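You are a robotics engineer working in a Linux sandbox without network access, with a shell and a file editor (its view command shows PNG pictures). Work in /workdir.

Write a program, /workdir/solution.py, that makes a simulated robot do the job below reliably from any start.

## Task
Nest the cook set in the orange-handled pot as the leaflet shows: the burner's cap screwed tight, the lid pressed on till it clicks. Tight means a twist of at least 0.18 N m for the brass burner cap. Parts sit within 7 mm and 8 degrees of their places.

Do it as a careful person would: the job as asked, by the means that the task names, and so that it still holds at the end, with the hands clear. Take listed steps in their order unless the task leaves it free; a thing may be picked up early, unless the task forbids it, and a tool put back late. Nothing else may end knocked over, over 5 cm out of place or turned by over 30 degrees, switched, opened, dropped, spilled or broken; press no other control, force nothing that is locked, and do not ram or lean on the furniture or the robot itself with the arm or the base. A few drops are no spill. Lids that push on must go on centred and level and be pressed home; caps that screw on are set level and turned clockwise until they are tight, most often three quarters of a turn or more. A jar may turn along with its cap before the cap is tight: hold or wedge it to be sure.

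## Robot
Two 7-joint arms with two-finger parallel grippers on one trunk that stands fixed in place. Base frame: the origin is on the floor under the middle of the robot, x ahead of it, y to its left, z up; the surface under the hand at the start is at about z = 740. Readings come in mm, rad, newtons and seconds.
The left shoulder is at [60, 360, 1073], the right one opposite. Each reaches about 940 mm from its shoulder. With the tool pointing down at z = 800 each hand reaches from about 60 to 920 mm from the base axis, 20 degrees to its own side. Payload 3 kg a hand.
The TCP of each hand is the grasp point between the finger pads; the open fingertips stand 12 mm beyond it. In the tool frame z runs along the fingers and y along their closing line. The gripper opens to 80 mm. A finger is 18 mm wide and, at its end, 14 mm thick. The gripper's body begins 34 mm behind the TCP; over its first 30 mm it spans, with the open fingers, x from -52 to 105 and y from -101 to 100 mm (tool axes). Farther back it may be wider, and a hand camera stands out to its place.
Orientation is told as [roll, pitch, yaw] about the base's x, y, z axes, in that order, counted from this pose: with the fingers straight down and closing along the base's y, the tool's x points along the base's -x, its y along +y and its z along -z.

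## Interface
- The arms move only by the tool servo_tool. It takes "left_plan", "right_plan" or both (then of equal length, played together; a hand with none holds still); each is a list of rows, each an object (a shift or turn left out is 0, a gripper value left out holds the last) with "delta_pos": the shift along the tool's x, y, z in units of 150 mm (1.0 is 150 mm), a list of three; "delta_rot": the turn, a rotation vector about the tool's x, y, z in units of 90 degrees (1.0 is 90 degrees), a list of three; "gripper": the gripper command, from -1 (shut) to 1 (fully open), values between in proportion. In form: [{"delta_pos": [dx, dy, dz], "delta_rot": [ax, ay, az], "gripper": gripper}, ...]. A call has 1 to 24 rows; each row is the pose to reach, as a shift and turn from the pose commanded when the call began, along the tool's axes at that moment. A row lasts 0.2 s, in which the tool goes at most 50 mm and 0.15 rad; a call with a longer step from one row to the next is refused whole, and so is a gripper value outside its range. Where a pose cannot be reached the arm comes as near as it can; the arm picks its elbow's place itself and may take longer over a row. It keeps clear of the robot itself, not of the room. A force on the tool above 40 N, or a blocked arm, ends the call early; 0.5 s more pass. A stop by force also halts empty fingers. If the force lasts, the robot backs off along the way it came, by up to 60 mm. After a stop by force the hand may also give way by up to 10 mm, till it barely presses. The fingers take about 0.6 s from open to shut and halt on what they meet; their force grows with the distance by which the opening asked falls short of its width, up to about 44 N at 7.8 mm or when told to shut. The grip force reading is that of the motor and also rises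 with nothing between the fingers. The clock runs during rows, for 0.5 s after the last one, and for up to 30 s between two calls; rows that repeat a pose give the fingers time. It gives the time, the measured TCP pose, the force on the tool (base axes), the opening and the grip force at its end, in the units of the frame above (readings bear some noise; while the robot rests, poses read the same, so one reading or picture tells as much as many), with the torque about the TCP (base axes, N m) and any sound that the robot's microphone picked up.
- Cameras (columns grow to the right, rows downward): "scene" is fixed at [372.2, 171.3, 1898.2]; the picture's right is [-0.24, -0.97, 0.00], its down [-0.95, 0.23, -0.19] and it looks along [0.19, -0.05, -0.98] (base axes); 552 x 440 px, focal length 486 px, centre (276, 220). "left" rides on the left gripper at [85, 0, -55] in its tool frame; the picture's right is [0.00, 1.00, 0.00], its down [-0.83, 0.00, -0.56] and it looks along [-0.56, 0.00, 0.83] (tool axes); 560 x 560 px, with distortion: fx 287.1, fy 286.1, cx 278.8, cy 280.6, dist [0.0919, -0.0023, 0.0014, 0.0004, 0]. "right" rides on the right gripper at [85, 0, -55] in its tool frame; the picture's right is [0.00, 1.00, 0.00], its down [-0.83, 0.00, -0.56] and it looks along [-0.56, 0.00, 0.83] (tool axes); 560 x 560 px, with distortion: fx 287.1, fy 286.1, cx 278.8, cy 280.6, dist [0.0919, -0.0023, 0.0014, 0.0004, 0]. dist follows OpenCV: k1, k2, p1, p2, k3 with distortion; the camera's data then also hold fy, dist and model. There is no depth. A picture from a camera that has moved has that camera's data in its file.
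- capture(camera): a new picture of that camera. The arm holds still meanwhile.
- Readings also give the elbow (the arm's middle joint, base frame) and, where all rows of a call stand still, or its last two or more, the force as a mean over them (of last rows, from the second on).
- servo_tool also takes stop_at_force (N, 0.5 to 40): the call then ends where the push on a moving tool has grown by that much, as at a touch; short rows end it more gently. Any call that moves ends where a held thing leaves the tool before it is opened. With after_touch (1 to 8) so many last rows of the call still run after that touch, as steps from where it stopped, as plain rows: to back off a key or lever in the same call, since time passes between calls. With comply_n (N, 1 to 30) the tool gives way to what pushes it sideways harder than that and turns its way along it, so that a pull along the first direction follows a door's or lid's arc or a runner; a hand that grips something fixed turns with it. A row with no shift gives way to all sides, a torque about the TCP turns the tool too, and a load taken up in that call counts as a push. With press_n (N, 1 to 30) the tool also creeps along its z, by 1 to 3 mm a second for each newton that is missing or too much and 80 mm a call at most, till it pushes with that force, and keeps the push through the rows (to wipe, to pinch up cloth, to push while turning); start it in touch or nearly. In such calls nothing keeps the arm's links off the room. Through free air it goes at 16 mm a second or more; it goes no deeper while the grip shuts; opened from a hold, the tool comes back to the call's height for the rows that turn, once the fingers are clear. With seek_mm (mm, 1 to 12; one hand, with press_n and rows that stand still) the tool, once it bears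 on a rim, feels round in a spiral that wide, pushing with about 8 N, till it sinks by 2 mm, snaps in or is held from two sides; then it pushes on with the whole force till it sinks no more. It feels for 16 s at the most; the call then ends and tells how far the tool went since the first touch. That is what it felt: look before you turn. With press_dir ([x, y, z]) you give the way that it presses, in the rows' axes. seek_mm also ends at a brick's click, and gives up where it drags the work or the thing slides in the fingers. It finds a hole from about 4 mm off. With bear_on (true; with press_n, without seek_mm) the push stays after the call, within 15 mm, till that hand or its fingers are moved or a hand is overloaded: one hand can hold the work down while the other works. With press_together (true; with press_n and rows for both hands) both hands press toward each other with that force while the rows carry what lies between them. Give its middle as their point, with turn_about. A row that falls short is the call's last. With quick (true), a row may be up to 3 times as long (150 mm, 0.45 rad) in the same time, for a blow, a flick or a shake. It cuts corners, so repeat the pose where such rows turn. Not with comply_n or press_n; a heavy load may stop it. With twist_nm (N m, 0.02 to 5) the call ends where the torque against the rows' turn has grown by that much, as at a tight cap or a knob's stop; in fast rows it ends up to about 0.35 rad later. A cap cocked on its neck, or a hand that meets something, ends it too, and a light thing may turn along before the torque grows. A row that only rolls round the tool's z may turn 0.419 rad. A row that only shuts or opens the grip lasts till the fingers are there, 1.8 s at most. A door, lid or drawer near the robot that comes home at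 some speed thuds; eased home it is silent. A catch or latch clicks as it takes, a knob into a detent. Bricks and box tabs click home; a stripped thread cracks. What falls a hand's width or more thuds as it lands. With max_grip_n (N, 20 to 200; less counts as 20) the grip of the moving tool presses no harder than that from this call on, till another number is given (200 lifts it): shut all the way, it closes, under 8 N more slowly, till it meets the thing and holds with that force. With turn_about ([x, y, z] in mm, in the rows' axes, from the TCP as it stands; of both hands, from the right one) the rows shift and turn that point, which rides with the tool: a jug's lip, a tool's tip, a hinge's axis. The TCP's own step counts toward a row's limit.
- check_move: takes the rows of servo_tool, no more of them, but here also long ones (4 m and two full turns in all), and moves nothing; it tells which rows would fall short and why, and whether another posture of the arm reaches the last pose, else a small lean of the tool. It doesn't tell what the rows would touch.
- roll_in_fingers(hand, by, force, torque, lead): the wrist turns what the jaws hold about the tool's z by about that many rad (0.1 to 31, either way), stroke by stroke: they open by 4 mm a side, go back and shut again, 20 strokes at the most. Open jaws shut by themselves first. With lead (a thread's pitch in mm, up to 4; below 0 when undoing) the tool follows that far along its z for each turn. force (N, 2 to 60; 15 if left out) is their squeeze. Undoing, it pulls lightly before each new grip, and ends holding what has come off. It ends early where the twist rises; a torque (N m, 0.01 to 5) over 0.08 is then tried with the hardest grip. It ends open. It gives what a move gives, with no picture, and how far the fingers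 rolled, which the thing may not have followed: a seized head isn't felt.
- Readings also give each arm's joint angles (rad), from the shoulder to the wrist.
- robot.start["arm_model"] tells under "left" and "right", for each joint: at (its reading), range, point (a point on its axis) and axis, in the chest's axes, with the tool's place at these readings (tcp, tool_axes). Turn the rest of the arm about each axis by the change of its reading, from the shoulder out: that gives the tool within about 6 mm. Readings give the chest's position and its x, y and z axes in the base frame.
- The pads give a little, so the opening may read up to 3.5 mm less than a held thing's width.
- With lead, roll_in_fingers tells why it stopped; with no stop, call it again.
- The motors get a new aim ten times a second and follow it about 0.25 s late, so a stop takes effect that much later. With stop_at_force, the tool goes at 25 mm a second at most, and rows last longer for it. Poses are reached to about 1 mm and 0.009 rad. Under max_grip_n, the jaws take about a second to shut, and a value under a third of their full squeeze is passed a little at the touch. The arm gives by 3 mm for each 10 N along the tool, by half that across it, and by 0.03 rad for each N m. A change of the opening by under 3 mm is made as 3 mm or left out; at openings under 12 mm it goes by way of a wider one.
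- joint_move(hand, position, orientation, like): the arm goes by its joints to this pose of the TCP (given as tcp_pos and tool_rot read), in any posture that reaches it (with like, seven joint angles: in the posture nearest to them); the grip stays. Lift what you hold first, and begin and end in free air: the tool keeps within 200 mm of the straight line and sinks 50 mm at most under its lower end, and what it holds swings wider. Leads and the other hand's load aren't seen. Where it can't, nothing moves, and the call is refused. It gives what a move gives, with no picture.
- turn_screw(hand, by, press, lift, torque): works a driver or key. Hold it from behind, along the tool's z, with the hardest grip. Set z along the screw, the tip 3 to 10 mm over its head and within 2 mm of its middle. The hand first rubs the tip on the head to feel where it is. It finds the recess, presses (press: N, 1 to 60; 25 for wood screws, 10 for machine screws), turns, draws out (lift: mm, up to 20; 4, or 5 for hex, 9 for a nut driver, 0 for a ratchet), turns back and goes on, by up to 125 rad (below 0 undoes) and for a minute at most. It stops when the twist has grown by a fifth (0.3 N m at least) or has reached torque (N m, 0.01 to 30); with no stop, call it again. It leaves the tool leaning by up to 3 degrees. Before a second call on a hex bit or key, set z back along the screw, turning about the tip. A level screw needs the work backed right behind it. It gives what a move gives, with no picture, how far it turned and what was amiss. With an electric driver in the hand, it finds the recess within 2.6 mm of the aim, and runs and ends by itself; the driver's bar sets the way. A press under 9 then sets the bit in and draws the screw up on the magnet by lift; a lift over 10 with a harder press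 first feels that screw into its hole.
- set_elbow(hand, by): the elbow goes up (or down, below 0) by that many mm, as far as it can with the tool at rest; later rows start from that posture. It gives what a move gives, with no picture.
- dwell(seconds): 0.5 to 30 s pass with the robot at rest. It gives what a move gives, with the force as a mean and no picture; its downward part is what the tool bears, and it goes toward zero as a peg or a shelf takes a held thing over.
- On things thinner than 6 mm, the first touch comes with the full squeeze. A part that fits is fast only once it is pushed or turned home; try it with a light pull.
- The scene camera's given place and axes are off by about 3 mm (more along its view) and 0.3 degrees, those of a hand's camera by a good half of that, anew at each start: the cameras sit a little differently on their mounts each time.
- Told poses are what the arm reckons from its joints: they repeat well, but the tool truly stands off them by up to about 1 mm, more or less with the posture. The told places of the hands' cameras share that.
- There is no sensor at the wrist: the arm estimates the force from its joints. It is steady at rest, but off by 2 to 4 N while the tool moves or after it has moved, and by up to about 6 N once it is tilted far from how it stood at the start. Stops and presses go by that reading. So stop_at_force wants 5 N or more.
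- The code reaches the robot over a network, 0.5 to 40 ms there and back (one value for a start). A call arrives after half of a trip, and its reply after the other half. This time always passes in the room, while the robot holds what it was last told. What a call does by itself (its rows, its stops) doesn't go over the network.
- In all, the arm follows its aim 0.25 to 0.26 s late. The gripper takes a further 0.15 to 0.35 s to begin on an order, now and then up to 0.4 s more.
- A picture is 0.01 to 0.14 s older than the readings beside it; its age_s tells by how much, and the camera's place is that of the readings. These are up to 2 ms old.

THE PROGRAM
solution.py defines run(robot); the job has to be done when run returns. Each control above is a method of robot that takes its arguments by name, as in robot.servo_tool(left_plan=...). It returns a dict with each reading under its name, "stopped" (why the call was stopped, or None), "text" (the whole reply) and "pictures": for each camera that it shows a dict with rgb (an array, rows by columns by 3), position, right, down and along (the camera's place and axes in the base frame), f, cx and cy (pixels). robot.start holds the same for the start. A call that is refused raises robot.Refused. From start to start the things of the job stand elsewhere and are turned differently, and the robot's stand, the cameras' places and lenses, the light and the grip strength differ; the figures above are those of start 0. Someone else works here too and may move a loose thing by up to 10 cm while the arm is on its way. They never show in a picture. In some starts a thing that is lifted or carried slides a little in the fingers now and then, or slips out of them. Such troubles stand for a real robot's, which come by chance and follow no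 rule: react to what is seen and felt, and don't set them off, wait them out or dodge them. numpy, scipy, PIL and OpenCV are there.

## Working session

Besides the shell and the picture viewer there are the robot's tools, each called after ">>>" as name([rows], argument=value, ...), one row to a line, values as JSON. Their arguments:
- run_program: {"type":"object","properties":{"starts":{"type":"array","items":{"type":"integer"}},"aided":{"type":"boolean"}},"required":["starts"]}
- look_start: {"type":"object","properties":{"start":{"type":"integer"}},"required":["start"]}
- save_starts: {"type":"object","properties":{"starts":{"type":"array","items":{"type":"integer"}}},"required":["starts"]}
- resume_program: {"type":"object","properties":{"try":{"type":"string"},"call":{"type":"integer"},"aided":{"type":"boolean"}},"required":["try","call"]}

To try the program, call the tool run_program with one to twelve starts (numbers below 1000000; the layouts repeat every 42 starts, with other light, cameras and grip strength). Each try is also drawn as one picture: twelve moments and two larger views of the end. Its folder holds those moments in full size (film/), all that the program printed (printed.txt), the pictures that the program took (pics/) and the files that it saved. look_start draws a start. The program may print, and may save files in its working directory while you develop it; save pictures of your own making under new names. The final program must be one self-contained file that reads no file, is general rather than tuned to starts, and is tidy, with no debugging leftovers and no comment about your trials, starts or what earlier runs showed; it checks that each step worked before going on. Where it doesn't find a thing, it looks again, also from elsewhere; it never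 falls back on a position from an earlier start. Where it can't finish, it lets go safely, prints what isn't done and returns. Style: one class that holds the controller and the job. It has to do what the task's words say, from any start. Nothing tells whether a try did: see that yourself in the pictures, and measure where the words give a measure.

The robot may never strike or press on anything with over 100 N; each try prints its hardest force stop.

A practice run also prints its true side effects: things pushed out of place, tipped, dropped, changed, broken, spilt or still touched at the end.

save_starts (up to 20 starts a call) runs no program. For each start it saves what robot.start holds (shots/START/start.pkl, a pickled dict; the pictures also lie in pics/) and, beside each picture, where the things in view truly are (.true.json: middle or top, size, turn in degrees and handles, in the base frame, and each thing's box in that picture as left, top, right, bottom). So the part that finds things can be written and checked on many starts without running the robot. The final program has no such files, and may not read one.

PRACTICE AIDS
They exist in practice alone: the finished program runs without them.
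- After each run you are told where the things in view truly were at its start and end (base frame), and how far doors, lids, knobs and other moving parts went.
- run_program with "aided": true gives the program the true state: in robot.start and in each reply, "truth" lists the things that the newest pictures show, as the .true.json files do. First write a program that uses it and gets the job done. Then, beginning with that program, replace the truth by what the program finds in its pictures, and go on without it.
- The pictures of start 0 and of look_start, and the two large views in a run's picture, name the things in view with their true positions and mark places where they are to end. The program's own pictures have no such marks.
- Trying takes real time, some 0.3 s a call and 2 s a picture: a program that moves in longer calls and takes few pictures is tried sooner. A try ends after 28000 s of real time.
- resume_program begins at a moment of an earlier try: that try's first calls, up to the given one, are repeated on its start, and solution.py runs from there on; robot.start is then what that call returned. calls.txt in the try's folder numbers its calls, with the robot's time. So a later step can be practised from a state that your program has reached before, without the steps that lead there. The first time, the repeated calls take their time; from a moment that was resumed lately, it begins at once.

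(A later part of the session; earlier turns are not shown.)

>>> run_program(starts=[180,181,182,183,184,185,186,187,188,189,190,191])

```text
start 180: the program ran to its end; ended at 758 s after 393 calls; force stops 0; side effects: none; picture: runs/049_start180/film.png
truly, at the start (base frame, mm): orange-handled pot middle [621.0, 22.0, 795.0], turned 82.0 degrees; bright inner pot middle [650.0, 210.0, 790.0], turned -110.0 degrees; green camp bowl middle [647.0, -195.0, 786.0], turned 100.0 degrees; orange camp bowl middle [838.0, 322.0, 782.0], turned 13.0 degrees; brass spirit burner middle [750.0, -65.0, 774.0], turned -175.0 degrees; black simmer ring middle [824.0, 81.0, 761.0], turned 129.0 degrees; red windshield middle [641.0, 430.0, 777.0], turned 6.0 degrees; brass burner cap middle [878.0, -191.0, 761.0], turned -80.0 degrees; cook set lid middle [820.0, -413.0, 769.0], turned -173.0 degrees; cook set board middle [766.0, 19.0, 747.0], turned -92.0 degrees
truly, at the end (base frame, mm): orange-handled pot middle [644.0, 23.0, 795.0], turned 85.0 degrees; bright inner pot middle [639.0, 24.0, 793.0], turned -123.0 degrees; green camp bowl middle [640.0, 23.0, 793.0], turned 107.0 degrees; orange camp bowl middle [641.0, 23.0, 793.0], turned -23.0 degrees; brass spirit burner middle [641.0, 22.0, 790.0], turned -157.0 degrees; black simmer ring middle [641.0, 21.0, 809.0], turned 16.0 degrees; red windshield middle [641.0, 21.0, 795.0], turned -30.0 degrees; brass burner cap middle [641.0, 22.0, 807.0], turned 99.0 degrees; cook set lid middle [641.0, 23.0, 843.0], turned -155.0 degrees
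The set is nested, the cap tight and the lid home.

start 181: the program ran to its end; ended at 652 s after 345 calls; force stops 0; side effects: none; picture: runs/049_start181/film.png
truly, at the start (base frame, mm): orange-handled pot middle [635.0, -10.0, 795.0], turned -90.0 degrees; bright inner pot middle [576.0, 177.0, 790.0], turned -116.0 degrees; green camp bowl middle [608.0, -195.0, 786.0], turned -90.0 degrees; orange camp bowl middle [812.0, 372.0, 782.0], turned 154.0 degrees; brass spirit burner middle [792.0, -60.0, 774.0], turned 151.0 degrees; black simmer ring middle [763.0, 165.0, 761.0], turned 137.0 degrees; red windshield middle [523.0, 423.0, 773.0], turned -125.0 degrees; brass burner cap middle [729.0, -219.0, 761.0], turned -180.0 degrees; cook set lid middle [723.0, -395.0, 769.0], turned 65.0 degrees; cook set board middle [668.0, -10.0, 747.0], turned -90.0 degrees
truly, at the end (base frame, mm): orange-handled pot middle [634.0, -10.0, 795.0], turned -91.0 degrees; bright inner pot middle [636.0, -9.0, 793.0], turned -126.0 degrees; green camp bowl middle [639.0, -9.0, 793.0], turned -85.0 degrees; orange camp bowl middle [638.0, -9.0, 793.0], turned 113.0 degrees; brass spirit burner middle [639.0, -11.0, 790.0], turned 72.0 degrees; black simmer ring middle [638.0, -11.0, 809.0], turned 132.0 degrees; red windshield middle [637.0, -11.0, 795.0], turned -169.0 degrees; brass burner cap middle [639.0, -11.0, 807.0], turned 1.0 degrees; cook set lid middle [638.0, -10.0, 843.0], turned 69.0 degrees; green hiking shorts middle [529.0, -692.0, 773.0], its own corners (two of the hem, then the upper outer ends) [[482.0, -682.0, 741.0], [487.0, -799.0, 741.0], [596.0, -814.0, 745.0], [622.0, -665.0, 743.0]], the middle of its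 top edge [551.0, -769.0, 741.0], 19% lying open
The set is nested, the cap tight and the lid home.

start 182: the program ran to its end; ended at 668 s after 370 calls; force stops 0; side effects: none; picture: runs/049_start182/film.png
truly, at the start (base frame, mm): orange-handled pot middle [564.0, -23.0, 795.0], turned -77.0 degrees; bright inner pot middle [613.0, 180.0, 790.0], turned -90.0 degrees; green camp bowl middle [638.0, -190.0, 786.0], turned 3.0 degrees; orange camp bowl middle [807.0, 324.0, 782.0], turned 106.0 degrees; brass spirit burner middle [774.0, -83.0, 774.0], turned -83.0 degrees; black simmer ring middle [740.0, 194.0, 761.0], turned 126.0 degrees; red windshield middle [632.0, 429.0, 779.0], turned -167.0 degrees; brass burner cap middle [750.0, -176.0, 761.0], turned 98.0 degrees; cook set lid middle [580.0, -376.0, 769.0], turned -42.0 degrees; cook set board middle [668.0, -10.0, 747.0], turned -90.0 degrees
truly, at the end (base frame, mm): orange-handled pot middle [563.0, -23.0, 795.0], turned -78.0 degrees; bright inner pot middle [565.0, -21.0, 793.0], turned -107.0 degrees; green camp bowl middle [565.0, -21.0, 793.0], turned 11.0 degrees; orange camp bowl middle [567.0, -22.0, 793.0], turned 65.0 degrees; brass spirit burner middle [566.0, -23.0, 790.0], turned -35.0 degrees; black simmer ring middle [566.0, -23.0, 809.0], turned 124.0 degrees; red windshield middle [568.0, -21.0, 795.0], turned 152.0 degrees; brass burner cap middle [566.0, -23.0, 807.0], turned -24.0 degrees; cook set lid middle [567.0, -22.0, 843.0], turned -35.0 degrees; green hiking shorts middle [529.0, -692.0, 773.0], its own corners (two of the hem, then the upper outer ends) [[482.0, -682.0, 741.0], [487.0, -799.0, 741.0], [596.0, -814.0, 745.0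], [622.0, -665.0, 743.0]], the middle of its top edge [551.0, -769.0, 741.0], 19% lying open
The set is nested, the cap tight and the lid home.

start 183: the program ran to its end; ended at 939 s after 483 calls; force stops 0; side effects: none; picture: runs/049_start183/film.png
truly, at the start (base frame, mm): orange-handled pot middle [686.0, 22.0, 795.0], turned -89.0 degrees; bright inner pot middle [660.0, 212.0, 790.0], turned -89.0 degrees; green camp bowl middle [561.0, -142.0, 783.0], turned -103.0 degrees; orange camp bowl middle [835.0, 356.0, 782.0], turned -115.0 degrees; brass spirit burner middle [818.0, 21.0, 774.0], turned -121.0 degrees; black simmer ring middle [835.0, 227.0, 761.0], turned -105.0 degrees; red windshield middle [613.0, 444.0, 779.0], turned -59.0 degrees; brass burner cap middle [848.0, -156.0, 761.0], turned -179.0 degrees; cook set lid middle [775.0, -383.0, 769.0], turned 52.0 degrees; cook set board middle [720.0, 23.0, 747.0], turned -89.0 degrees
truly, at the end (base frame, mm): orange-handled pot middle [674.0, 58.0, 795.0], turned -86.0 degrees; bright inner pot middle [677.0, 55.0, 793.0], turned -99.0 degrees; green camp bowl middle [677.0, 56.0, 793.0], turned -109.0 degrees; orange camp bowl middle [676.0, 57.0, 793.0], turned -147.0 degrees; brass spirit burner middle [676.0, 57.0, 790.0], turned -103.0 degrees; black simmer ring middle [677.0, 58.0, 809.0], turned -154.0 degrees; red windshield middle [677.0, 56.0, 795.0], turned -89.0 degrees; brass burner cap middle [676.0, 57.0, 807.0], turned 81.0 degrees; cook set lid middle [677.0, 58.0, 843.0], turned 92.0 degrees; green hiking shorts middle [579.0, -642.0, 773.0], its own corners (two of the hem, then the upper outer ends) [[532.0, -632.0, 741.0],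 [537.0, -749.0, 741.0], [646.0, -764.0, 745.0], [672.0, -615.0, 743.0]], the middle of its top edge [601.0, -719.0, 741.0], 19% lying open
Trouble: the views of the pot do not agree
Trouble: the right hand fell short of its aim (None)
The set is nested, the cap tight and the lid home.

start 184: the program ran to its end; ended at 765 s after 395 calls; force stops 0; side effects: none; picture: runs/049_start184/film.png
truly, at the start (base frame, mm): orange-handled pot middle [599.0, 38.0, 795.0], turned 125.0 degrees; bright inner pot middle [519.0, 237.0, 790.0], turned 12.0 degrees; green camp bowl middle [602.0, -153.0, 786.0], turned -89.0 degrees; orange camp bowl middle [721.0, 449.0, 782.0], turned -15.0 degrees; brass spirit burner middle [766.0, 12.0, 774.0], turned 0.0 degrees; black simmer ring middle [706.0, 207.0, 761.0], turned 171.0 degrees; red windshield middle [556.0, 421.0, 779.0], turned 82.0 degrees; brass burner cap middle [789.0, -109.0, 761.0], turned -39.0 degrees; cook set lid middle [721.0, -334.0, 769.0], turned 30.0 degrees; cook set board middle [658.0, 33.0, 747.0], turned -89.0 degrees
truly, at the end (base frame, mm): orange-handled pot middle [600.0, 38.0, 795.0], turned 124.0 degrees; bright inner pot middle [595.0, 37.0, 793.0], turned 3.0 degrees; green camp bowl middle [596.0, 37.0, 793.0], turned -81.0 degrees; orange camp bowl middle [596.0, 37.0, 793.0], turned -60.0 degrees; brass spirit burner middle [596.0, 37.0, 790.0], turned 79.0 degrees; black simmer ring middle [596.0, 37.0, 809.0], turned 157.0 degrees; red windshield middle [595.0, 39.0, 795.0], turned 42.0 degrees; brass burner cap middle [596.0, 37.0, 807.0], turned -175.0 degrees; cook set lid middle [597.0, 36.0, 843.0], turned 35.0 degrees; green hiking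 shorts middle [529.0, -643.0, 773.0], its own corners (two of the hem, then the upper outer ends) [[481.0, -633.0, 741.0], [487.0, -750.0, 741.0], [596.0, -764.0, 745.0], [622.0, -615.0, 743.0]], the middle of its top edge [550.0, -719.0, 741.0], 19% lying open
Trouble: the cap slipped out of the fingers
Trouble: the windshield slipped out of the fingers
The set is nested, the cap tight and the lid home.

start 185: the program ran to its end; ended at 704 s after 374 calls; force stops 0; side effects: none; picture: runs/049_start185/film.png
truly, at the start (base frame, mm): orange-handled pot middle [592.0, 124.0, 795.0], turned 94.0 degrees; bright inner pot middle [673.0, 294.0, 790.0], turned -90.0 degrees; green camp bowl middle [649.0, -91.0, 786.0], turned 82.0 degrees; orange camp bowl middle [868.0, 423.0, 782.0], turned -37.0 degrees; brass spirit burner middle [828.0, -16.0, 774.0], turned -146.0 degrees; black simmer ring middle [850.0, 233.0, 761.0], turned -89.0 degrees; red windshield middle [648.0, 512.0, 779.0], turned 71.0 degrees; brass burner cap middle [750.0, 81.0, 761.0], turned -166.0 degrees; cook set lid middle [737.0, -347.0, 767.0], turned -112.0 degrees; cook set board middle [728.0, 104.0, 747.0], turned -90.0 degrees
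truly, at the end (base frame, mm): orange-handled pot middle [619.0, 103.0, 795.0], turned 101.0 degrees; bright inner pot middle [614.0, 101.0, 793.0], turned -106.0 degrees; green camp bowl middle [614.0, 103.0, 793.0], turned 88.0 degrees; orange camp bowl middle [616.0, 102.0, 793.0], turned -72.0 degrees; brass spirit burner middle [615.0, 101.0, 790.0], turned -107.0 degrees; black simmer ring middle [615.0, 101.0, 809.0], turned -115.0 degrees; red windshield middle [617.0, 101.0, 795.0], turned 35.0 degrees; brass burner cap middle [615.0, 101.0, 807.0], turned 115.0 degrees; cook set lid middle [616.0, 102.0, 843.0], turned 1.0 degrees; green hiking shorts middle [579.0, -593.0, 773.0], its own corners (two of the hem, then the upper outer ends) [[531.0, -583.0, 741.0], [537.0, -700.0, 741.0], [646.0, -714.0, 745.0], [672.0, -565.0, 743.0]], the middle of its top edge [600.0, -669.0, 741.0], 19% lying open
The set is nested, the cap tight and the lid home.

start 186: the program ran to its end; ended at 689 s after 379 calls; force stops 0; side effects: none; picture: runs/049_start186/film.png
truly, at the start (base frame, mm): orange-handled pot middle [655.0, -121.0, 795.0], turned -28.0 degrees; bright inner pot middle [656.0, 66.0, 790.0], turned -89.0 degrees; green camp bowl middle [596.0, -382.0, 786.0], turned 79.0 degrees; orange camp bowl middle [761.0, 292.0, 782.0], turned 93.0 degrees; brass spirit burner middle [818.0, -137.0, 774.0], turned 151.0 degrees; black simmer ring middle [799.0, 70.0, 761.0], turned 11.0 degrees; red windshield middle [621.0, 239.0, 779.0], turned 32.0 degrees; brass burner cap middle [717.0, -268.0, 761.0], turned 4.0 degrees; cook set lid middle [801.0, -527.0, 769.0], turned -112.0 degrees; green hiking shorts middle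 [579.0, -792.0, 773.0], its own corners (two of the hem, then the upper outer ends) [[532.0, -782.0, 741.0], [537.0, -899.0, 741.0], [646.0, -914.0, 745.0], [672.0, -765.0, 743.0]], the middle of its top edge [601.0, -869.0, 741.0], 19% lying open
truly, at the end (base frame, mm): orange-handled pot middle [655.0, -121.0, 795.0], turned -28.0 degrees; bright inner pot middle [655.0, -117.0, 793.0], turned -129.0 degrees; green camp bowl middle [656.0, -117.0, 793.0], turned 94.0 degrees; orange camp bowl middle [656.0, -118.0, 793.0], turned 20.0 degrees; brass spirit burner middle [656.0, -118.0, 790.0], turned 152.0 degrees; black simmer ring middle [656.0, -118.0, 809.0], turned -32.0 degrees; red windshield middle [657.0, -120.0, 795.0], turned -25.0 degrees; brass burner cap middle [656.0, -118.0, 807.0], turned -148.0 degrees; cook set lid middle [657.0, -118.0, 843.0], turned -107.0 degrees
The set is nested, the cap tight and the lid home.

start 187: the program ran to its end; ended at 625 s after 335 calls; force stops 0; side effects: none; picture: runs/049_start187/film.png
truly, at the start (base frame, mm): orange-handled pot middle [596.0, 33.0, 795.0], turned 53.0 degrees; bright inner pot middle [594.0, 276.0, 790.0], turned -97.0 degrees; green camp bowl middle [566.0, -164.0, 786.0], turned 100.0 degrees; orange camp bowl middle [778.0, 484.0, 782.0], turned -69.0 degrees; brass spirit burner middle [779.0, -21.0, 774.0], turned -134.0 degrees; black simmer ring middle [795.0, 259.0, 761.0], turned 99.0 degrees; red windshield middle [579.0, 457.0, 779.0], turned 47.0 degrees; brass burner cap middle [724.0, -165.0, 761.0], turned 59.0 degrees; cook set lid middle [694.0, -346.0, 769.0], turned -59.0 degrees; cook set board middle [701.0, 46.0,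 747.0], turned -88.0 degrees
truly, at the end (base frame, mm): orange-handled pot middle [597.0, 34.0, 795.0], turned 52.0 degrees; bright inner pot middle [592.0, 36.0, 793.0], turned -117.0 degrees; green camp bowl middle [594.0, 36.0, 793.0], turned 107.0 degrees; orange camp bowl middle [593.0, 35.0, 793.0], turned -115.0 degrees; brass spirit burner middle [592.0, 36.0, 790.0], turned -150.0 degrees; black simmer ring middle [592.0, 35.0, 809.0], turned 60.0 degrees; red windshield middle [596.0, 37.0, 795.0], turned 10.0 degrees; brass burner cap middle [592.0, 36.0, 807.0], turned -73.0 degrees; cook set lid middle [594.0, 36.0, 843.0], turned -54.0 degrees; green hiking shorts middle [579.0, -643.0, 773.0], its own corners (two of the hem, then the upper outer ends) [[531.0, -633.0, 741.0], [537.0, -750.0, 741.0], [646.0, -764.0, 745.0], [672.0, -615.0, 743.0]], the middle of its top edge [600.0, -719.0, 741.0], 19% lying open
The set is nested, the cap tight and the lid home.

start 188: the program ran to its end; ended at 639 s after 351 calls; force stops 0; side effects: none; picture: runs/049_start188/film.png
truly, at the start (base frame, mm): orange-handled pot middle [631.0, -117.0, 795.0], turned -83.0 degrees; bright inner pot middle [627.0, 55.0, 790.0], turned -89.0 degrees; green camp bowl middle [624.0, -296.0, 786.0], turned -157.0 degrees; orange camp bowl middle [839.0, 219.0, 782.0], turned 29.0 degrees; brass spirit burner middle [812.0, -212.0, 774.0], turned -129.0 degrees; black simmer ring middle [797.0, -86.0, 761.0], turned 13.0 degrees; red windshield middle [668.0, 335.0, 776.0], turned -112.0 degrees; brass burner cap middle [828.0, -305.0, 761.0], turned 100.0 degrees; cook set lid middle [802.0, -516.0, 769.0], turned -136.0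 degrees; cook set board middle [715.0, -118.0, 747.0], turned -90.0 degrees
truly, at the end (base frame, mm): orange-handled pot middle [631.0, -116.0, 795.0], turned -84.0 degrees; bright inner pot middle [635.0, -115.0, 793.0], turned -96.0 degrees; green camp bowl middle [634.0, -114.0, 793.0], turned -149.0 degrees; orange camp bowl middle [635.0, -115.0, 793.0], turned -9.0 degrees; brass spirit burner middle [634.0, -116.0, 790.0], turned -63.0 degrees; black simmer ring middle [634.0, -116.0, 809.0], turned -49.0 degrees; red windshield middle [634.0, -115.0, 795.0], turned -152.0 degrees; brass burner cap middle [634.0, -116.0, 807.0], turned 3.0 degrees; cook set lid middle [634.0, -116.0, 843.0], turned -132.0 degrees
The set is nested, the cap tight and the lid home.

start 189: the program ran to its end; ended at 743 s after 404 calls; force stops 0; side effects: none; picture: runs/049_start189/film.png
truly, at the start (base frame, mm): orange-handled pot middle [538.0, -26.0, 795.0], turned -97.0 degrees; bright inner pot middle [554.0, 175.0, 790.0], turned -154.0 degrees; green camp bowl middle [610.0, -194.0, 786.0], turned -90.0 degrees; orange camp bowl middle [768.0, 341.0, 782.0], turned -21.0 degrees; brass spirit burner middle [780.0, -96.0, 774.0], turned 164.0 degrees; black simmer ring middle [709.0, 46.0, 761.0], turned 180.0 degrees; red windshield middle [575.0, 450.0, 775.0], turned -33.0 degrees; brass burner cap middle [765.0, -223.0, 761.0], turned -90.0 degrees; cook set lid middle [696.0, -412.0, 769.0], turned -24.0 degrees; cook set board middle [669.0, -8.0, 747.0], turned -90.0 degrees
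truly, at the end (base frame, mm): orange-handled pot middle [537.0, -26.0, 795.0], turned -98.0 degrees; bright inner pot middle [542.0, -27.0, 793.0], turned -165.0 degrees; green camp bowl middle [542.0, -25.0, 793.0], turned -80.0 degrees; orange camp bowl middle [541.0, -27.0, 793.0], turned -64.0 degrees; brass spirit burner middle [540.0, -26.0, 790.0], turned -156.0 degrees; black simmer ring middle [541.0, -25.0, 809.0], turned -173.0 degrees; red windshield middle [543.0, -27.0, 795.0], turned -79.0 degrees; brass burner cap middle [540.0, -26.0, 807.0], turned 150.0 degrees; cook set lid middle [541.0, -27.0, 843.0], turned -12.0 degrees; green hiking shorts middle [529.0, -692.0, 773.0], its own corners (two of the hem, then the upper outer ends) [[482.0, -682.0, 741.0], [487.0, -799.0, 741.0], [596.0, -814.0, 745.0], [622.0, -665.0, 743.0]], the middle of its top edge [551.0, -769.0, 741.0], 19% lying open
Trouble: the windshield slipped out of the fingers
The set is nested, the cap tight and the lid home.

start 190: the program ran to its end; ended at 606 s after 325 calls; force stops 0; side effects: none; picture: runs/049_start190/film.png
truly, at the start (base frame, mm): orange-handled pot middle [555.0, -10.0, 795.0], turned 117.0 degrees; bright inner pot middle [545.0, 177.0, 790.0], turned -179.0 degrees; green camp bowl middle [590.0, -196.0, 786.0], turned -90.0 degrees; orange camp bowl middle [729.0, 395.0, 782.0], turned -160.0 degrees; brass spirit burner middle [771.0, 25.0, 774.0], turned -20.0 degrees; black simmer ring middle [747.0, 175.0, 761.0], turned 7.0 degrees; red windshield middle [550.0, 406.0, 779.0], turned -73.0 degrees; brass burner cap middle [703.0, -230.0, 761.0], turned 119.0 degrees; cook set lid middle [640.0,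 -426.0, 769.0], turned 29.0 degrees; cook set board middle [649.0, -11.0, 747.0], turned -90.0 degrees; cook set leaflet middle [930.0, 40.0, 873.0], turned -91.0 degrees
truly, at the end (base frame, mm): orange-handled pot middle [555.0, -9.0, 795.0], turned 117.0 degrees; bright inner pot middle [551.0, -9.0, 793.0], turned 168.0 degrees; green camp bowl middle [550.0, -9.0, 793.0], turned -79.0 degrees; orange camp bowl middle [552.0, -12.0, 793.0], turned 156.0 degrees; brass spirit burner middle [551.0, -12.0, 790.0], turned -13.0 degrees; black simmer ring middle [550.0, -11.0, 809.0], turned -1.0 degrees; red windshield middle [553.0, -12.0, 795.0], turned -110.0 degrees; brass burner cap middle [551.0, -12.0, 807.0], turned -16.0 degrees; cook set lid middle [552.0, -11.0, 843.0], turned 33.0 degrees; green hiking shorts middle [529.0, -692.0, 773.0], its own corners (two of the hem, then the upper outer ends) [[482.0, -682.0, 741.0], [487.0, -799.0, 741.0], [596.0, -814.0, 745.0], [622.0, -665.0, 743.0]], the middle of its top edge [551.0, -769.0, 741.0], 19% lying open
The set is nested, the cap tight and the lid home.

start 191: the program ran to its end; ended at 775 s after 416 calls; force stops 0; side effects: none; picture: runs/049_start191/film.png
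truly, at the start (base frame, mm): orange-handled pot middle [645.0, 17.0, 795.0], turned -83.0 degrees; bright inner pot middle [630.0, 219.0, 790.0], turned 176.0 degrees; green camp bowl middle [588.0, -196.0, 786.0], turned 93.0 degrees; orange camp bowl middle [745.0, 496.0, 778.0], turned 114.0 degrees; brass spirit burner middle [711.0, -136.0, 774.0], turned -13.0 degrees; black simmer ring middle [836.0, 81.0, 761.0], turned -43.0 degrees; red windshield middle [575.0, 382.0, 779.0], turned 98.0 degrees; brass burner cap middle [813.0, -175.0, 761.0], turned -90.0 degrees; cook set lid middle [820.0, -311.0, 769.0], turned -96.0 degrees; cook set board middle [718.0, 40.0, 747.0], turned -90.0 degrees
truly, at the end (base frame, mm): orange-handled pot middle [646.0, 18.0, 795.0], turned -83.0 degrees; bright inner pot middle [647.0, 17.0, 793.0], turned 165.0 degrees; green camp bowl middle [647.0, 19.0, 793.0], turned 100.0 degrees; orange camp bowl middle [648.0, 17.0, 793.0], turned 65.0 degrees; brass spirit burner middle [648.0, 17.0, 790.0], turned 88.0 degrees; black simmer ring middle [649.0, 16.0, 809.0], turned -114.0 degrees; red windshield middle [647.0, 17.0, 795.0], turned 70.0 degrees; brass burner cap middle [648.0, 17.0, 807.0], turned -161.0 degrees; cook set lid middle [649.0, 18.0, 843.0], turned -85.0 degrees; green hiking shorts middle [579.0, -642.0, 773.0], its own corners (two of the hem, then the upper outer ends) [[532.0, -632.0, 741.0], [537.0, -749.0, 741.0], [646.0, -764.0, 745.0], [672.0, -615.0, 743.0]], the middle of its top edge [601.0, -719.0, 741.0], 19% lying open
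Trouble: the lid slipped out of the fingers
The set is nested, the cap tight and the lid home.
```

View /workdir/runs/049_start183/film.png

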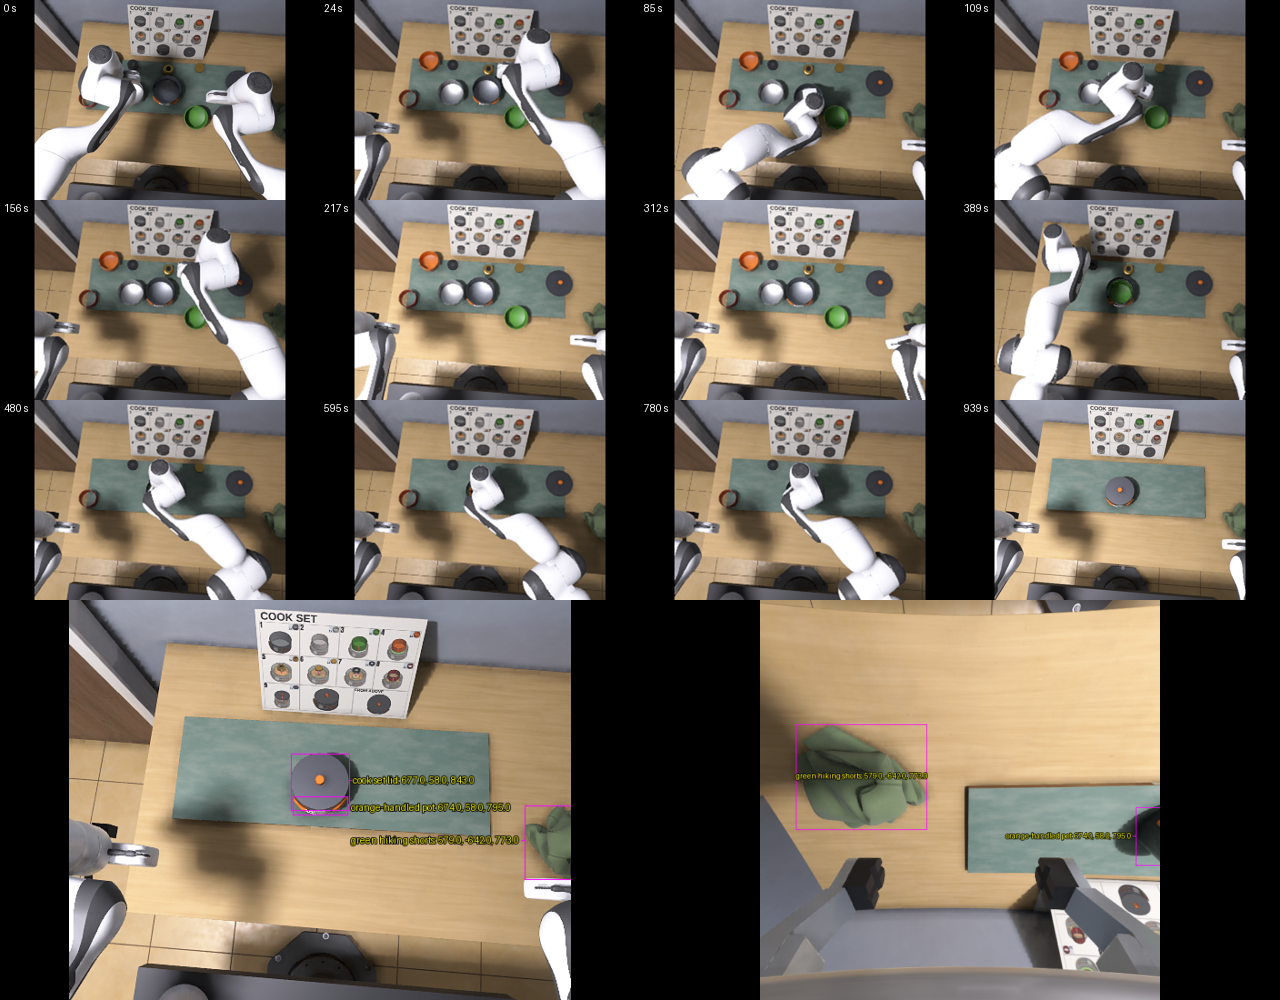

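View /workdir/runs/049_start191/film.png

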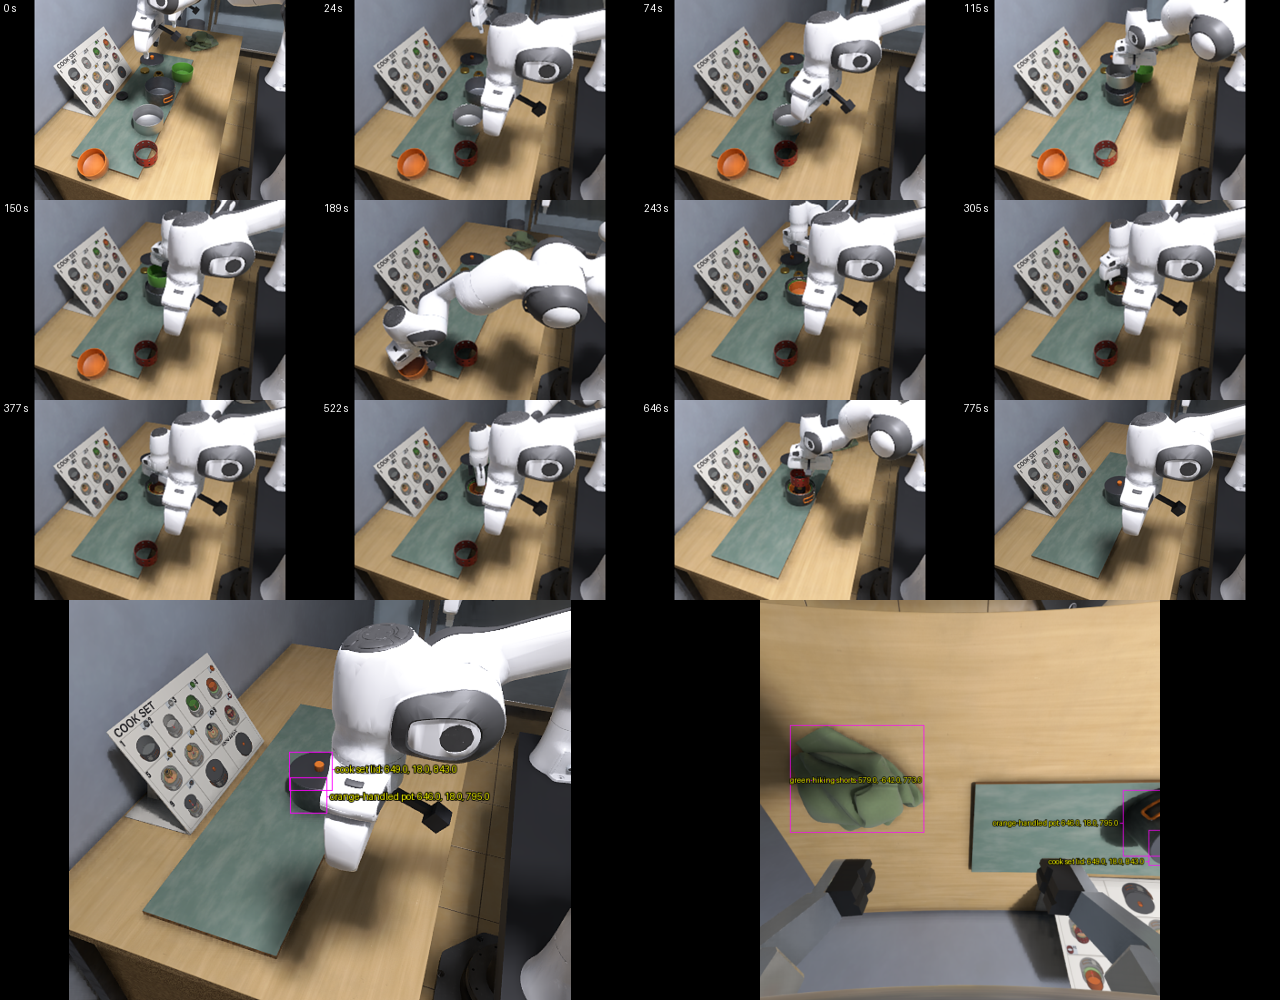

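```bash
cd /workdir; cat runs/049_start183/printed.txt; grep -c . runs/049_start183/calls.txt; grep -n -i -E "short|stopp|block|thud|click" runs/049_start183/calls.txt | head -20; echo; for d in runs/04[6-9]_start1[5-9]*; do n=${d##*start}; if [ $n -ge 156 ]; then echo "$n: $(grep -c 'slipped' $d/printed.txt) slips; $(grep Trouble $d/printed.txt | grep -v slipped | tr '\n' ';') $(tail -1 $d/printed.txt)"; fi; done
```

```text
Trouble: the views of the pot do not agree
Trouble: the right hand fell short of its aim (None)
The set is nested, the cap tight and the lid home.
483

156: 0 slips;  The set is nested, the cap tight and the lid home.
157: 0 slips;  The set is nested, the cap tight and the lid home.
158: 1 slips;  The set is nested, the cap tight and the lid home.
159: 0 slips;  The set is nested, the cap tight and the lid home.
160: 0 slips;  The set is nested, the cap tight and the lid home.
161: 0 slips;  The set is nested, the cap tight and the lid home.
162: 0 slips;  The set is nested, the cap tight and the lid home.
163: 0 slips;  The set is nested, the cap tight and the lid home.
164: 1 slips; Trouble: the right hand fell short of its aim (None); The set is nested, the cap tight and the lid home.
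165: 0 slips;  The set is nested, the cap tight and the lid home.
166: 0 slips;  The set is nested, the cap tight and the lid home.
167: 0 slips;  The set is nested, the cap tight and the lid home.
168: 1 slips;  The set is nested, the cap tight and the lid home.
169: 3 slips;  The set is nested, the cap tight and the lid home.
170: 2 slips;  The set is nested, the cap tight and the lid home.
171: 0 slips;  The set is nested, the cap tight and the lid home.
172: 1 slips;  The set is nested, the cap tight and the lid home.
173: 0 slips;  The set is nested, the cap tight and the lid home.
174: 0 slips;  The set is nested, the cap tight and the lid home.
175: 0 slips;  The set is nested, the cap tight and the lid home.
176: 0 slips;  The set is nested, the cap tight and the lid home.
177: 1 slips;  The set is nested, the cap tight and the lid home.
178: 1 slips;  The set is nested, the cap tight and the lid home.
179: 0 slips;  The set is nested, the cap tight and the lid home.
180: 0 slips;  The set is nested, the cap tight and the lid home.
181: 0 slips;  The set is nested, the cap tight and the lid home.
182: 0 slips;  The set is nested, the cap tight and the lid home.
183: 0 slips; Trouble: the views of the pot do not agree;Trouble: the right hand fell short of its aim (None); The set is nested, the cap tight and the lid home.
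184: 2 slips;  The set is nested, the cap tight and the lid home.
185: 0 slips;  The set is nested, the cap tight and the lid home.
186: 0 slips;  The set is nested, the cap tight and the lid home.
187: 0 slips;  The set is nested, the cap tight and the lid home.
188: 0 slips;  The set is nested, the cap tight and the lid home.
189: 1 slips;  The set is nested, the cap tight and the lid home.
190: 0 slips;  The set is nested, the cap tight and the lid home.
191: 1 slips;  The set is nested, the cap tight and the lid home.
```

```bash
cd /workdir; sed -n 1,135p runs/049_start183/calls.txt | cut -c1-170
```

```text
1 3.0 s servo_tool
2 5.6 s servo_tool
3 5.6 s capture
4 7.8 s servo_tool
5 7.8 s capture
6 11.1 s servo_tool
7 11.1 s capture
8 13.3 s servo_tool
9 13.3 s capture
10 16.9 s servo_tool
11 18.4 s servo_tool
12 18.4 s capture
13 20.6 s servo_tool
14 20.6 s capture
15 23.8 s servo_tool
16 23.8 s capture
17 26.0 s servo_tool
18 26.0 s capture
19 48.5 s servo_tool
20 53.4 s servo_tool
21 53.4 s capture
22 58.8 s servo_tool
23 58.8 s capture
24 60.2 s servo_tool
25 60.2 s capture
26 62.1 s servo_tool
27 64.7 s servo_tool
28 66.0 s servo_tool
29 68.3 s servo_tool
30 68.3 s capture
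31 79.3 s servo_tool
32 80.5 s servo_tool
33 85.0 s servo_tool
34 88.0 s servo_tool
35 89.1 s servo_tool
36 90.6 s servo_tool
37 92.1 s servo_tool
38 92.1 s capture
39 96.5 s servo_tool
40 96.5 s capture
41 100.5 s servo_tool
42 100.5 s capture
43 102.3 s servo_tool
44 102.3 s capture
45 106.3 s servo_tool
46 106.3 s capture
47 108.6 s servo_tool
48 108.6 s capture
49 112.4 s servo_tool
50 112.4 s capture
51 116.3 s servo_tool
52 116.3 s capture
53 119.9 s servo_tool
54 119.9 s capture
55 137.7 s servo_tool
56 137.7 s capture
57 139.9 s servo_tool
58 139.9 s capture
59 143.1 s servo_tool
60 143.2 s capture
61 145.4 s servo_tool
62 145.4 s capture
63 149.0 s servo_tool
64 150.7 s servo_tool
65 150.7 s capture
66 152.9 s servo_tool
67 152.9 s capture
68 156.1 s servo_tool
69 156.1 s capture
70 158.3 s servo_tool
71 158.3 s capture
72 181.8 s servo_tool
73 186.3 s servo_tool
74 186.3 s capture
75 190.3 s servo_tool
76 190.3 s capture
77 192.2 s servo_tool
78 192.2 s capture
79 196.2 s servo_tool
80 196.2 s capture
81 201.9 s servo_tool
82 203.4 s servo_tool
83 208.7 s servo_tool
84 208.7 s capture
85 211.2 s servo_tool
86 212.1 s servo_tool
87 217.4 s servo_tool
88 218.7 s servo_tool
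89 224.1 s servo_tool
90 226.4 s servo_tool
91 226.4 s capture
92 230.2 s servo_tool
93 230.2 s capture
94 234.0 s servo_tool
95 234.0 s capture
96 237.8 s servo_tool
97 237.9 s capture
98 256.2 s servo_tool
99 256.3 s capture
100 258.5 s servo_tool
101 258.5 s capture
102 261.7 s servo_tool
103 261.7 s capture
104 263.9 s servo_tool
105 263.9 s capture
106 267.5 s servo_tool
107 269.0 s servo_tool
108 269.1 s capture
109 271.3 s servo_tool
110 271.3 s capture
111 274.5 s servo_tool
112 274.5 s capture
113 276.7 s servo_tool
114 276.7 s capture
115 296.6 s servo_tool
116 296.6 s capture
117 300.6 s servo_tool
118 300.6 s capture
119 302.5 s servo_tool
120 302.5 s capture
121 306.5 s servo_tool
122 306.5 s capture
123 312.4 s servo_tool
124 314.1 s servo_tool
125 317.6 s servo_tool
126 317.6 s capture
127 318.9 s servo_tool
128 318.9 s capture
129 320.6 s servo_tool
130 323.2 s servo_tool
131 324.5 s servo_tool
132 326.8 s servo_tool
133 329.1 s servo_tool
134 329.1 s capture
135 330.7 s servo_tool
```

```bash
cd /workdir; grep -n "fell short" -B32 -A6 solution.py | sed -n 1,90p; grep -n "do not agree" -B28 -A8 solution.py; grep -n "    def " solution.py
```

```text
192-        return np.arctan2(away[..., 1], away[..., 0]) - SIDE[hand] * np.pi / 4
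193-
194-    def yaw_and_lean(self, hand, position, axes):
195-        """Splits tool axes, counting the yaw so that it runs on within the last joint's range."""
196-        lean = lean_of(-axes[:, 2])
197-        level = turn(-lean) @ axes @ DOWN
198-        middle = self.mid_yaw(hand, position - 207 * axes[:, 2])
199-        return middle + wrap(np.arctan2(level[1, 0], level[0, 0]) - middle), lean
200-
201-    def line(self, hand, position, axes, step, eased):
202-        """Poses along the straight way from where the tool is to this pose."""
203-        origin, frame = self.tool(hand)
204-        yaw, lean = self.yaw_and_lean(hand, origin, frame)
205-        last_yaw, last_lean = self.yaw_and_lean(hand, position, axes)
206-        swing = abs(last_yaw - yaw) + np.linalg.norm(last_lean - lean)
207-        count = int(max(np.linalg.norm(position - origin) / step, swing / 0.14) * (1.35 if eased else 1)) + 1
208-        shares = np.arange(1, count + 1) / count
209-        if eased:
210-            shares = 0.4 * shares + 0.3 * (1 - np.cos(np.pi * shares))
211-        return [(origin + share * (position - origin),
212-                 attitude(yaw + share * (last_yaw - yaw), lean + share * (last_lean - lean)))
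213-                for share in shares] + [(position, axes)]
214-
215-    def move(self, hand, position, axes, step=35.0):
216-        """Goes straight to a pose through free air."""
217-        for _ in range(2):
218-            stopped = self.play(hand, self.line(hand, position, axes, step, True))
219-            self.check_hold()
220-            if stopped:
221-                break
222-            if np.linalg.norm(self.tool(hand)[0] - position) < 6:
223-                return
224:        raise RuntimeError(f"the {hand} hand fell short of its aim ({stopped})")
225-
226-    def feel(self, hand, position, axes, step=2.0):
227-        """Goes slowly to a pose; tells whether it touched something on the way."""
228-        touched = self.play(hand, self.line(hand, position, axes, step, False), stop_at_force=7.0)
229-        self.check_hold()
230-        return touched is not None
936-        return np.linalg.norm(self.where[name].foot - before.foot)
937-
938-    def look_at_pot(self, hand, yaw=None):
939-        """Takes a view from above the pot."""
940-        axes = attitude(self.yaw_and_lean(hand, *self.tool(hand))[0] if yaw is None else yaw)
941-        self.opening[hand] = WIDE
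942-        self.travel(hand, self.where["pot"].foot + 170 * UP - 15 * axes[:, 0], axes)
943-        return self.look(hand)
944-
945-    def look_into_pot(self, hand, yaw=None):
946-        """Takes a view from above the pot and finds the pot in it."""
947-        for _ in range(3):
948-            view = self.look_at_pot(hand, yaw)
949-            if self.locate([view], "pot") < 20:
950-                return view
951-        raise RuntimeError("the pot does not stay put")
952-
953-    def calibrate(self, hand):
954-        """Finds how the hand's camera truly sits on its mount, by seeing the pot from all sides."""
955-        middle = self.mid_yaw(hand, self.where["pot"].foot)
956-        views = [self.look_into_pot(hand, middle + 1.7 * SIDE[hand])]
957-        for yaw, height in ((0.2, 260), (0.0, 150), (-1.6, 170)):
958-            self.travel(hand, self.where["pot"].foot + height * UP, attitude(middle + yaw * SIDE[hand]))
959-            views.append(self.look(hand))
960-        pot = self.refine(views, "pot", [self.where["pot"]], settled=True)[0]
961-        pot = self.fit(views, "pot", pot, settled=True, calibrate=hand, reaches=(9, 7, 5, 4, 3, 2, 1.5, 1.5))[0]
962-        if min(self.score([view], "pot", pot) for view in views) < SEEN:
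963-            self.mount[hand] = np.zeros(6)
964:            raise RuntimeError("the views of the pot do not agree")
965-        self.note("pot", pot)
966-
967-    def see_load(self, view):
968-        """Finds how the held part sits in the fingers; gives its pose, or None if that is not clear."""
969-        (position, axes), name, held = view["tool"], self.held.name, self.held.pose
970-        pose, score = self.refine([view], name, [self.load_pose()], span=5.0)
971-        if score < SEEN + 0.2:
972-            swings = [axes @ turn((0, angle, 0)) for angle in np.linspace(-0.96, 0.96, 17)]
149:    def __init__(self, robot):
167:    def tool(self, hand):
172:    def play(self, hand, path, **options):
189:    def mid_yaw(hand, position):
194:    def yaw_and_lean(self, hand, position, axes):
201:    def line(self, hand, position, axes, step, eased):
215:    def move(self, hand, position, axes, step=35.0):
226:    def feel(self, hand, position, axes, step=2.0):
232:    def fingers(self, hand, opening):
236:    def back_off(self, hand, distance):
240:    def push(self, hand):
244:    def bear_down(self, hand, force):
252:    def press(self, hand, force):
259:    def safe_height(self, *attitudes):
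268:    def rise(self, hand, *attitudes):
276:    def park(self, hand):
282:    def untangle(self, hand, limit=0.9):
290:    def travel(self, hand, position, axes):
297:    def holds(self, hand, width):
301:    def load_pose(self):
306:    def check_hold(self):
315:    def on_board(self, points):
320:    def board_margin(self, points):
324:    def hazard(self, hand, position, axes, opening, inside=(), ignore=()):
353:    def grip_on(name, pose, yaw, side, slant):
376:    def in_tool(pose, position, axes):
380:    def carry_pose(name, held, target, yaw):
390:    def peek_pose(self, name, target, axes):
395:    def plan_carry(self, hand, name, held, target, inside=(), ignore=()):
406:    def neighbours(self, name):
411:    def clearance(self, name):
415:    def plan_onward(self, hand, name, held, slant, ignore):
426:    def plan_grip(self, name, ignore=()):
450:    def hindrance(self, pot, margin=0.0):
461:    def plan_spot(self, origin):
485:    def off_axis(self, name):
490:    def guide_of(self, name):
495:    def place_of(self, name):
505:    def chroma(rgb):
509:    def wood_colour(self, picture):
516:    def prepare(self, picture, hand, position, axes, opening):
543:    def edge_directions(tone, faint):
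549:    def eye(self, view, mount=None):
554:    def project(self, view, points, mount=None):
568:    def lookup(image, pixels):
574:    def resample(image, pixels):
578:    def hidden(eye, points, name, pose):
591:    def circles(self, view, pose, radii, heights, count, blockers):
602:    def outline(self, view, name, pose, count, blockers=()):
614:    def edge_score(self, views, name, pose, blockers=(), field="edges", count=48, doubt=0.05):
624:    def colour_share(self, views, patches, pose, count=48):
635:    def score(self, views, name, pose, blockers=()):
640:    def find_edges(self, view, pixels, normals, reach):
652:    def fit(self, views, name, pose, blockers=(), settled=False, calibrate=None, reaches=(4, 3, 2, 1.5, 1.5)):
665:        def posed(values):
702:    def refine(self, views, name, guesses, blockers=(), settled=False, span=8.0):
718:    def candidates(self, views, name, grid):
727:        def spread(image, kernel):
744:    def search(self, views, name, centre, half):
760:    def without_others(self, view, name):
773:    def agreement(self, views, name, pose, field=None, count=16):
788:    def search_heap(self, views, name, centre, half):
823:    def find_board(self, views):
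842:    def look(self, hand):
846:    def glimpse(self, hand, name):
853:    def settle(self, views, name, pose, blockers=()):
866:    def note(self, name, pose):
875:    def over_pot(self, name):
881:    def find_fallen(self, name, centre):
899:    def survey(self):
926:    def locate(self, views, name):
938:    def look_at_pot(self, hand, yaw=None):
945:    def look_into_pot(self, hand, yaw=None):
953:    def calibrate(self, hand):
967:    def see_load(self, view):
982:    def confirm(self, view, names, blockers=()):
990:    def seated(self, hand, name):
1003:    def grasp(self, hand, grip, clearance):
1016:    def loosen(self, hand):
1019:    def pick(self, name):
1047:    def turn_over(self):
1070:    def release(self, pose):
1077:    def set_down(self):
1090:    def aim(self, name):
1102:    def lower_vessel(self, hand, name, position, axes):
1113:    def lower_solid(self, hand, name, position, axes):
1123:    def press_lid(self, hand):
1139:    def put_in(self, name):
1153:    def yaw_along(self, hand, way):
1158:    def nudge(self, hand, name, offset):
1174:    def grasp_in_pot(self, hand, name, yaw):
1181:    def touch_top(self, hand, name, yaw, opening):
1192:    def drag(self, hand, name):
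1203:    def slide(self, hand, name, offset):
1212:    def twist(self, hand, angle, lead):
1219:    def resists(self, hand):
1225:    def screw_stroke(self, hand):
1241:    def hand_at_pot(self):
1247:    def ready_pot(self):
1260:    def lies_in_place(self, name):
1272:    def nest(self, name):
1286:    def stray(self, shown):
1301:    def true_up(self):
1313:    def run_cap_down(self, hand):
1329:    def tighten_cap(self):
1342:    def persist(self, step, *arguments):
1355:    def let_go(self):
1369:    def withdraw(self):
1374:    def fill(self):
1383:    def work(self):
```

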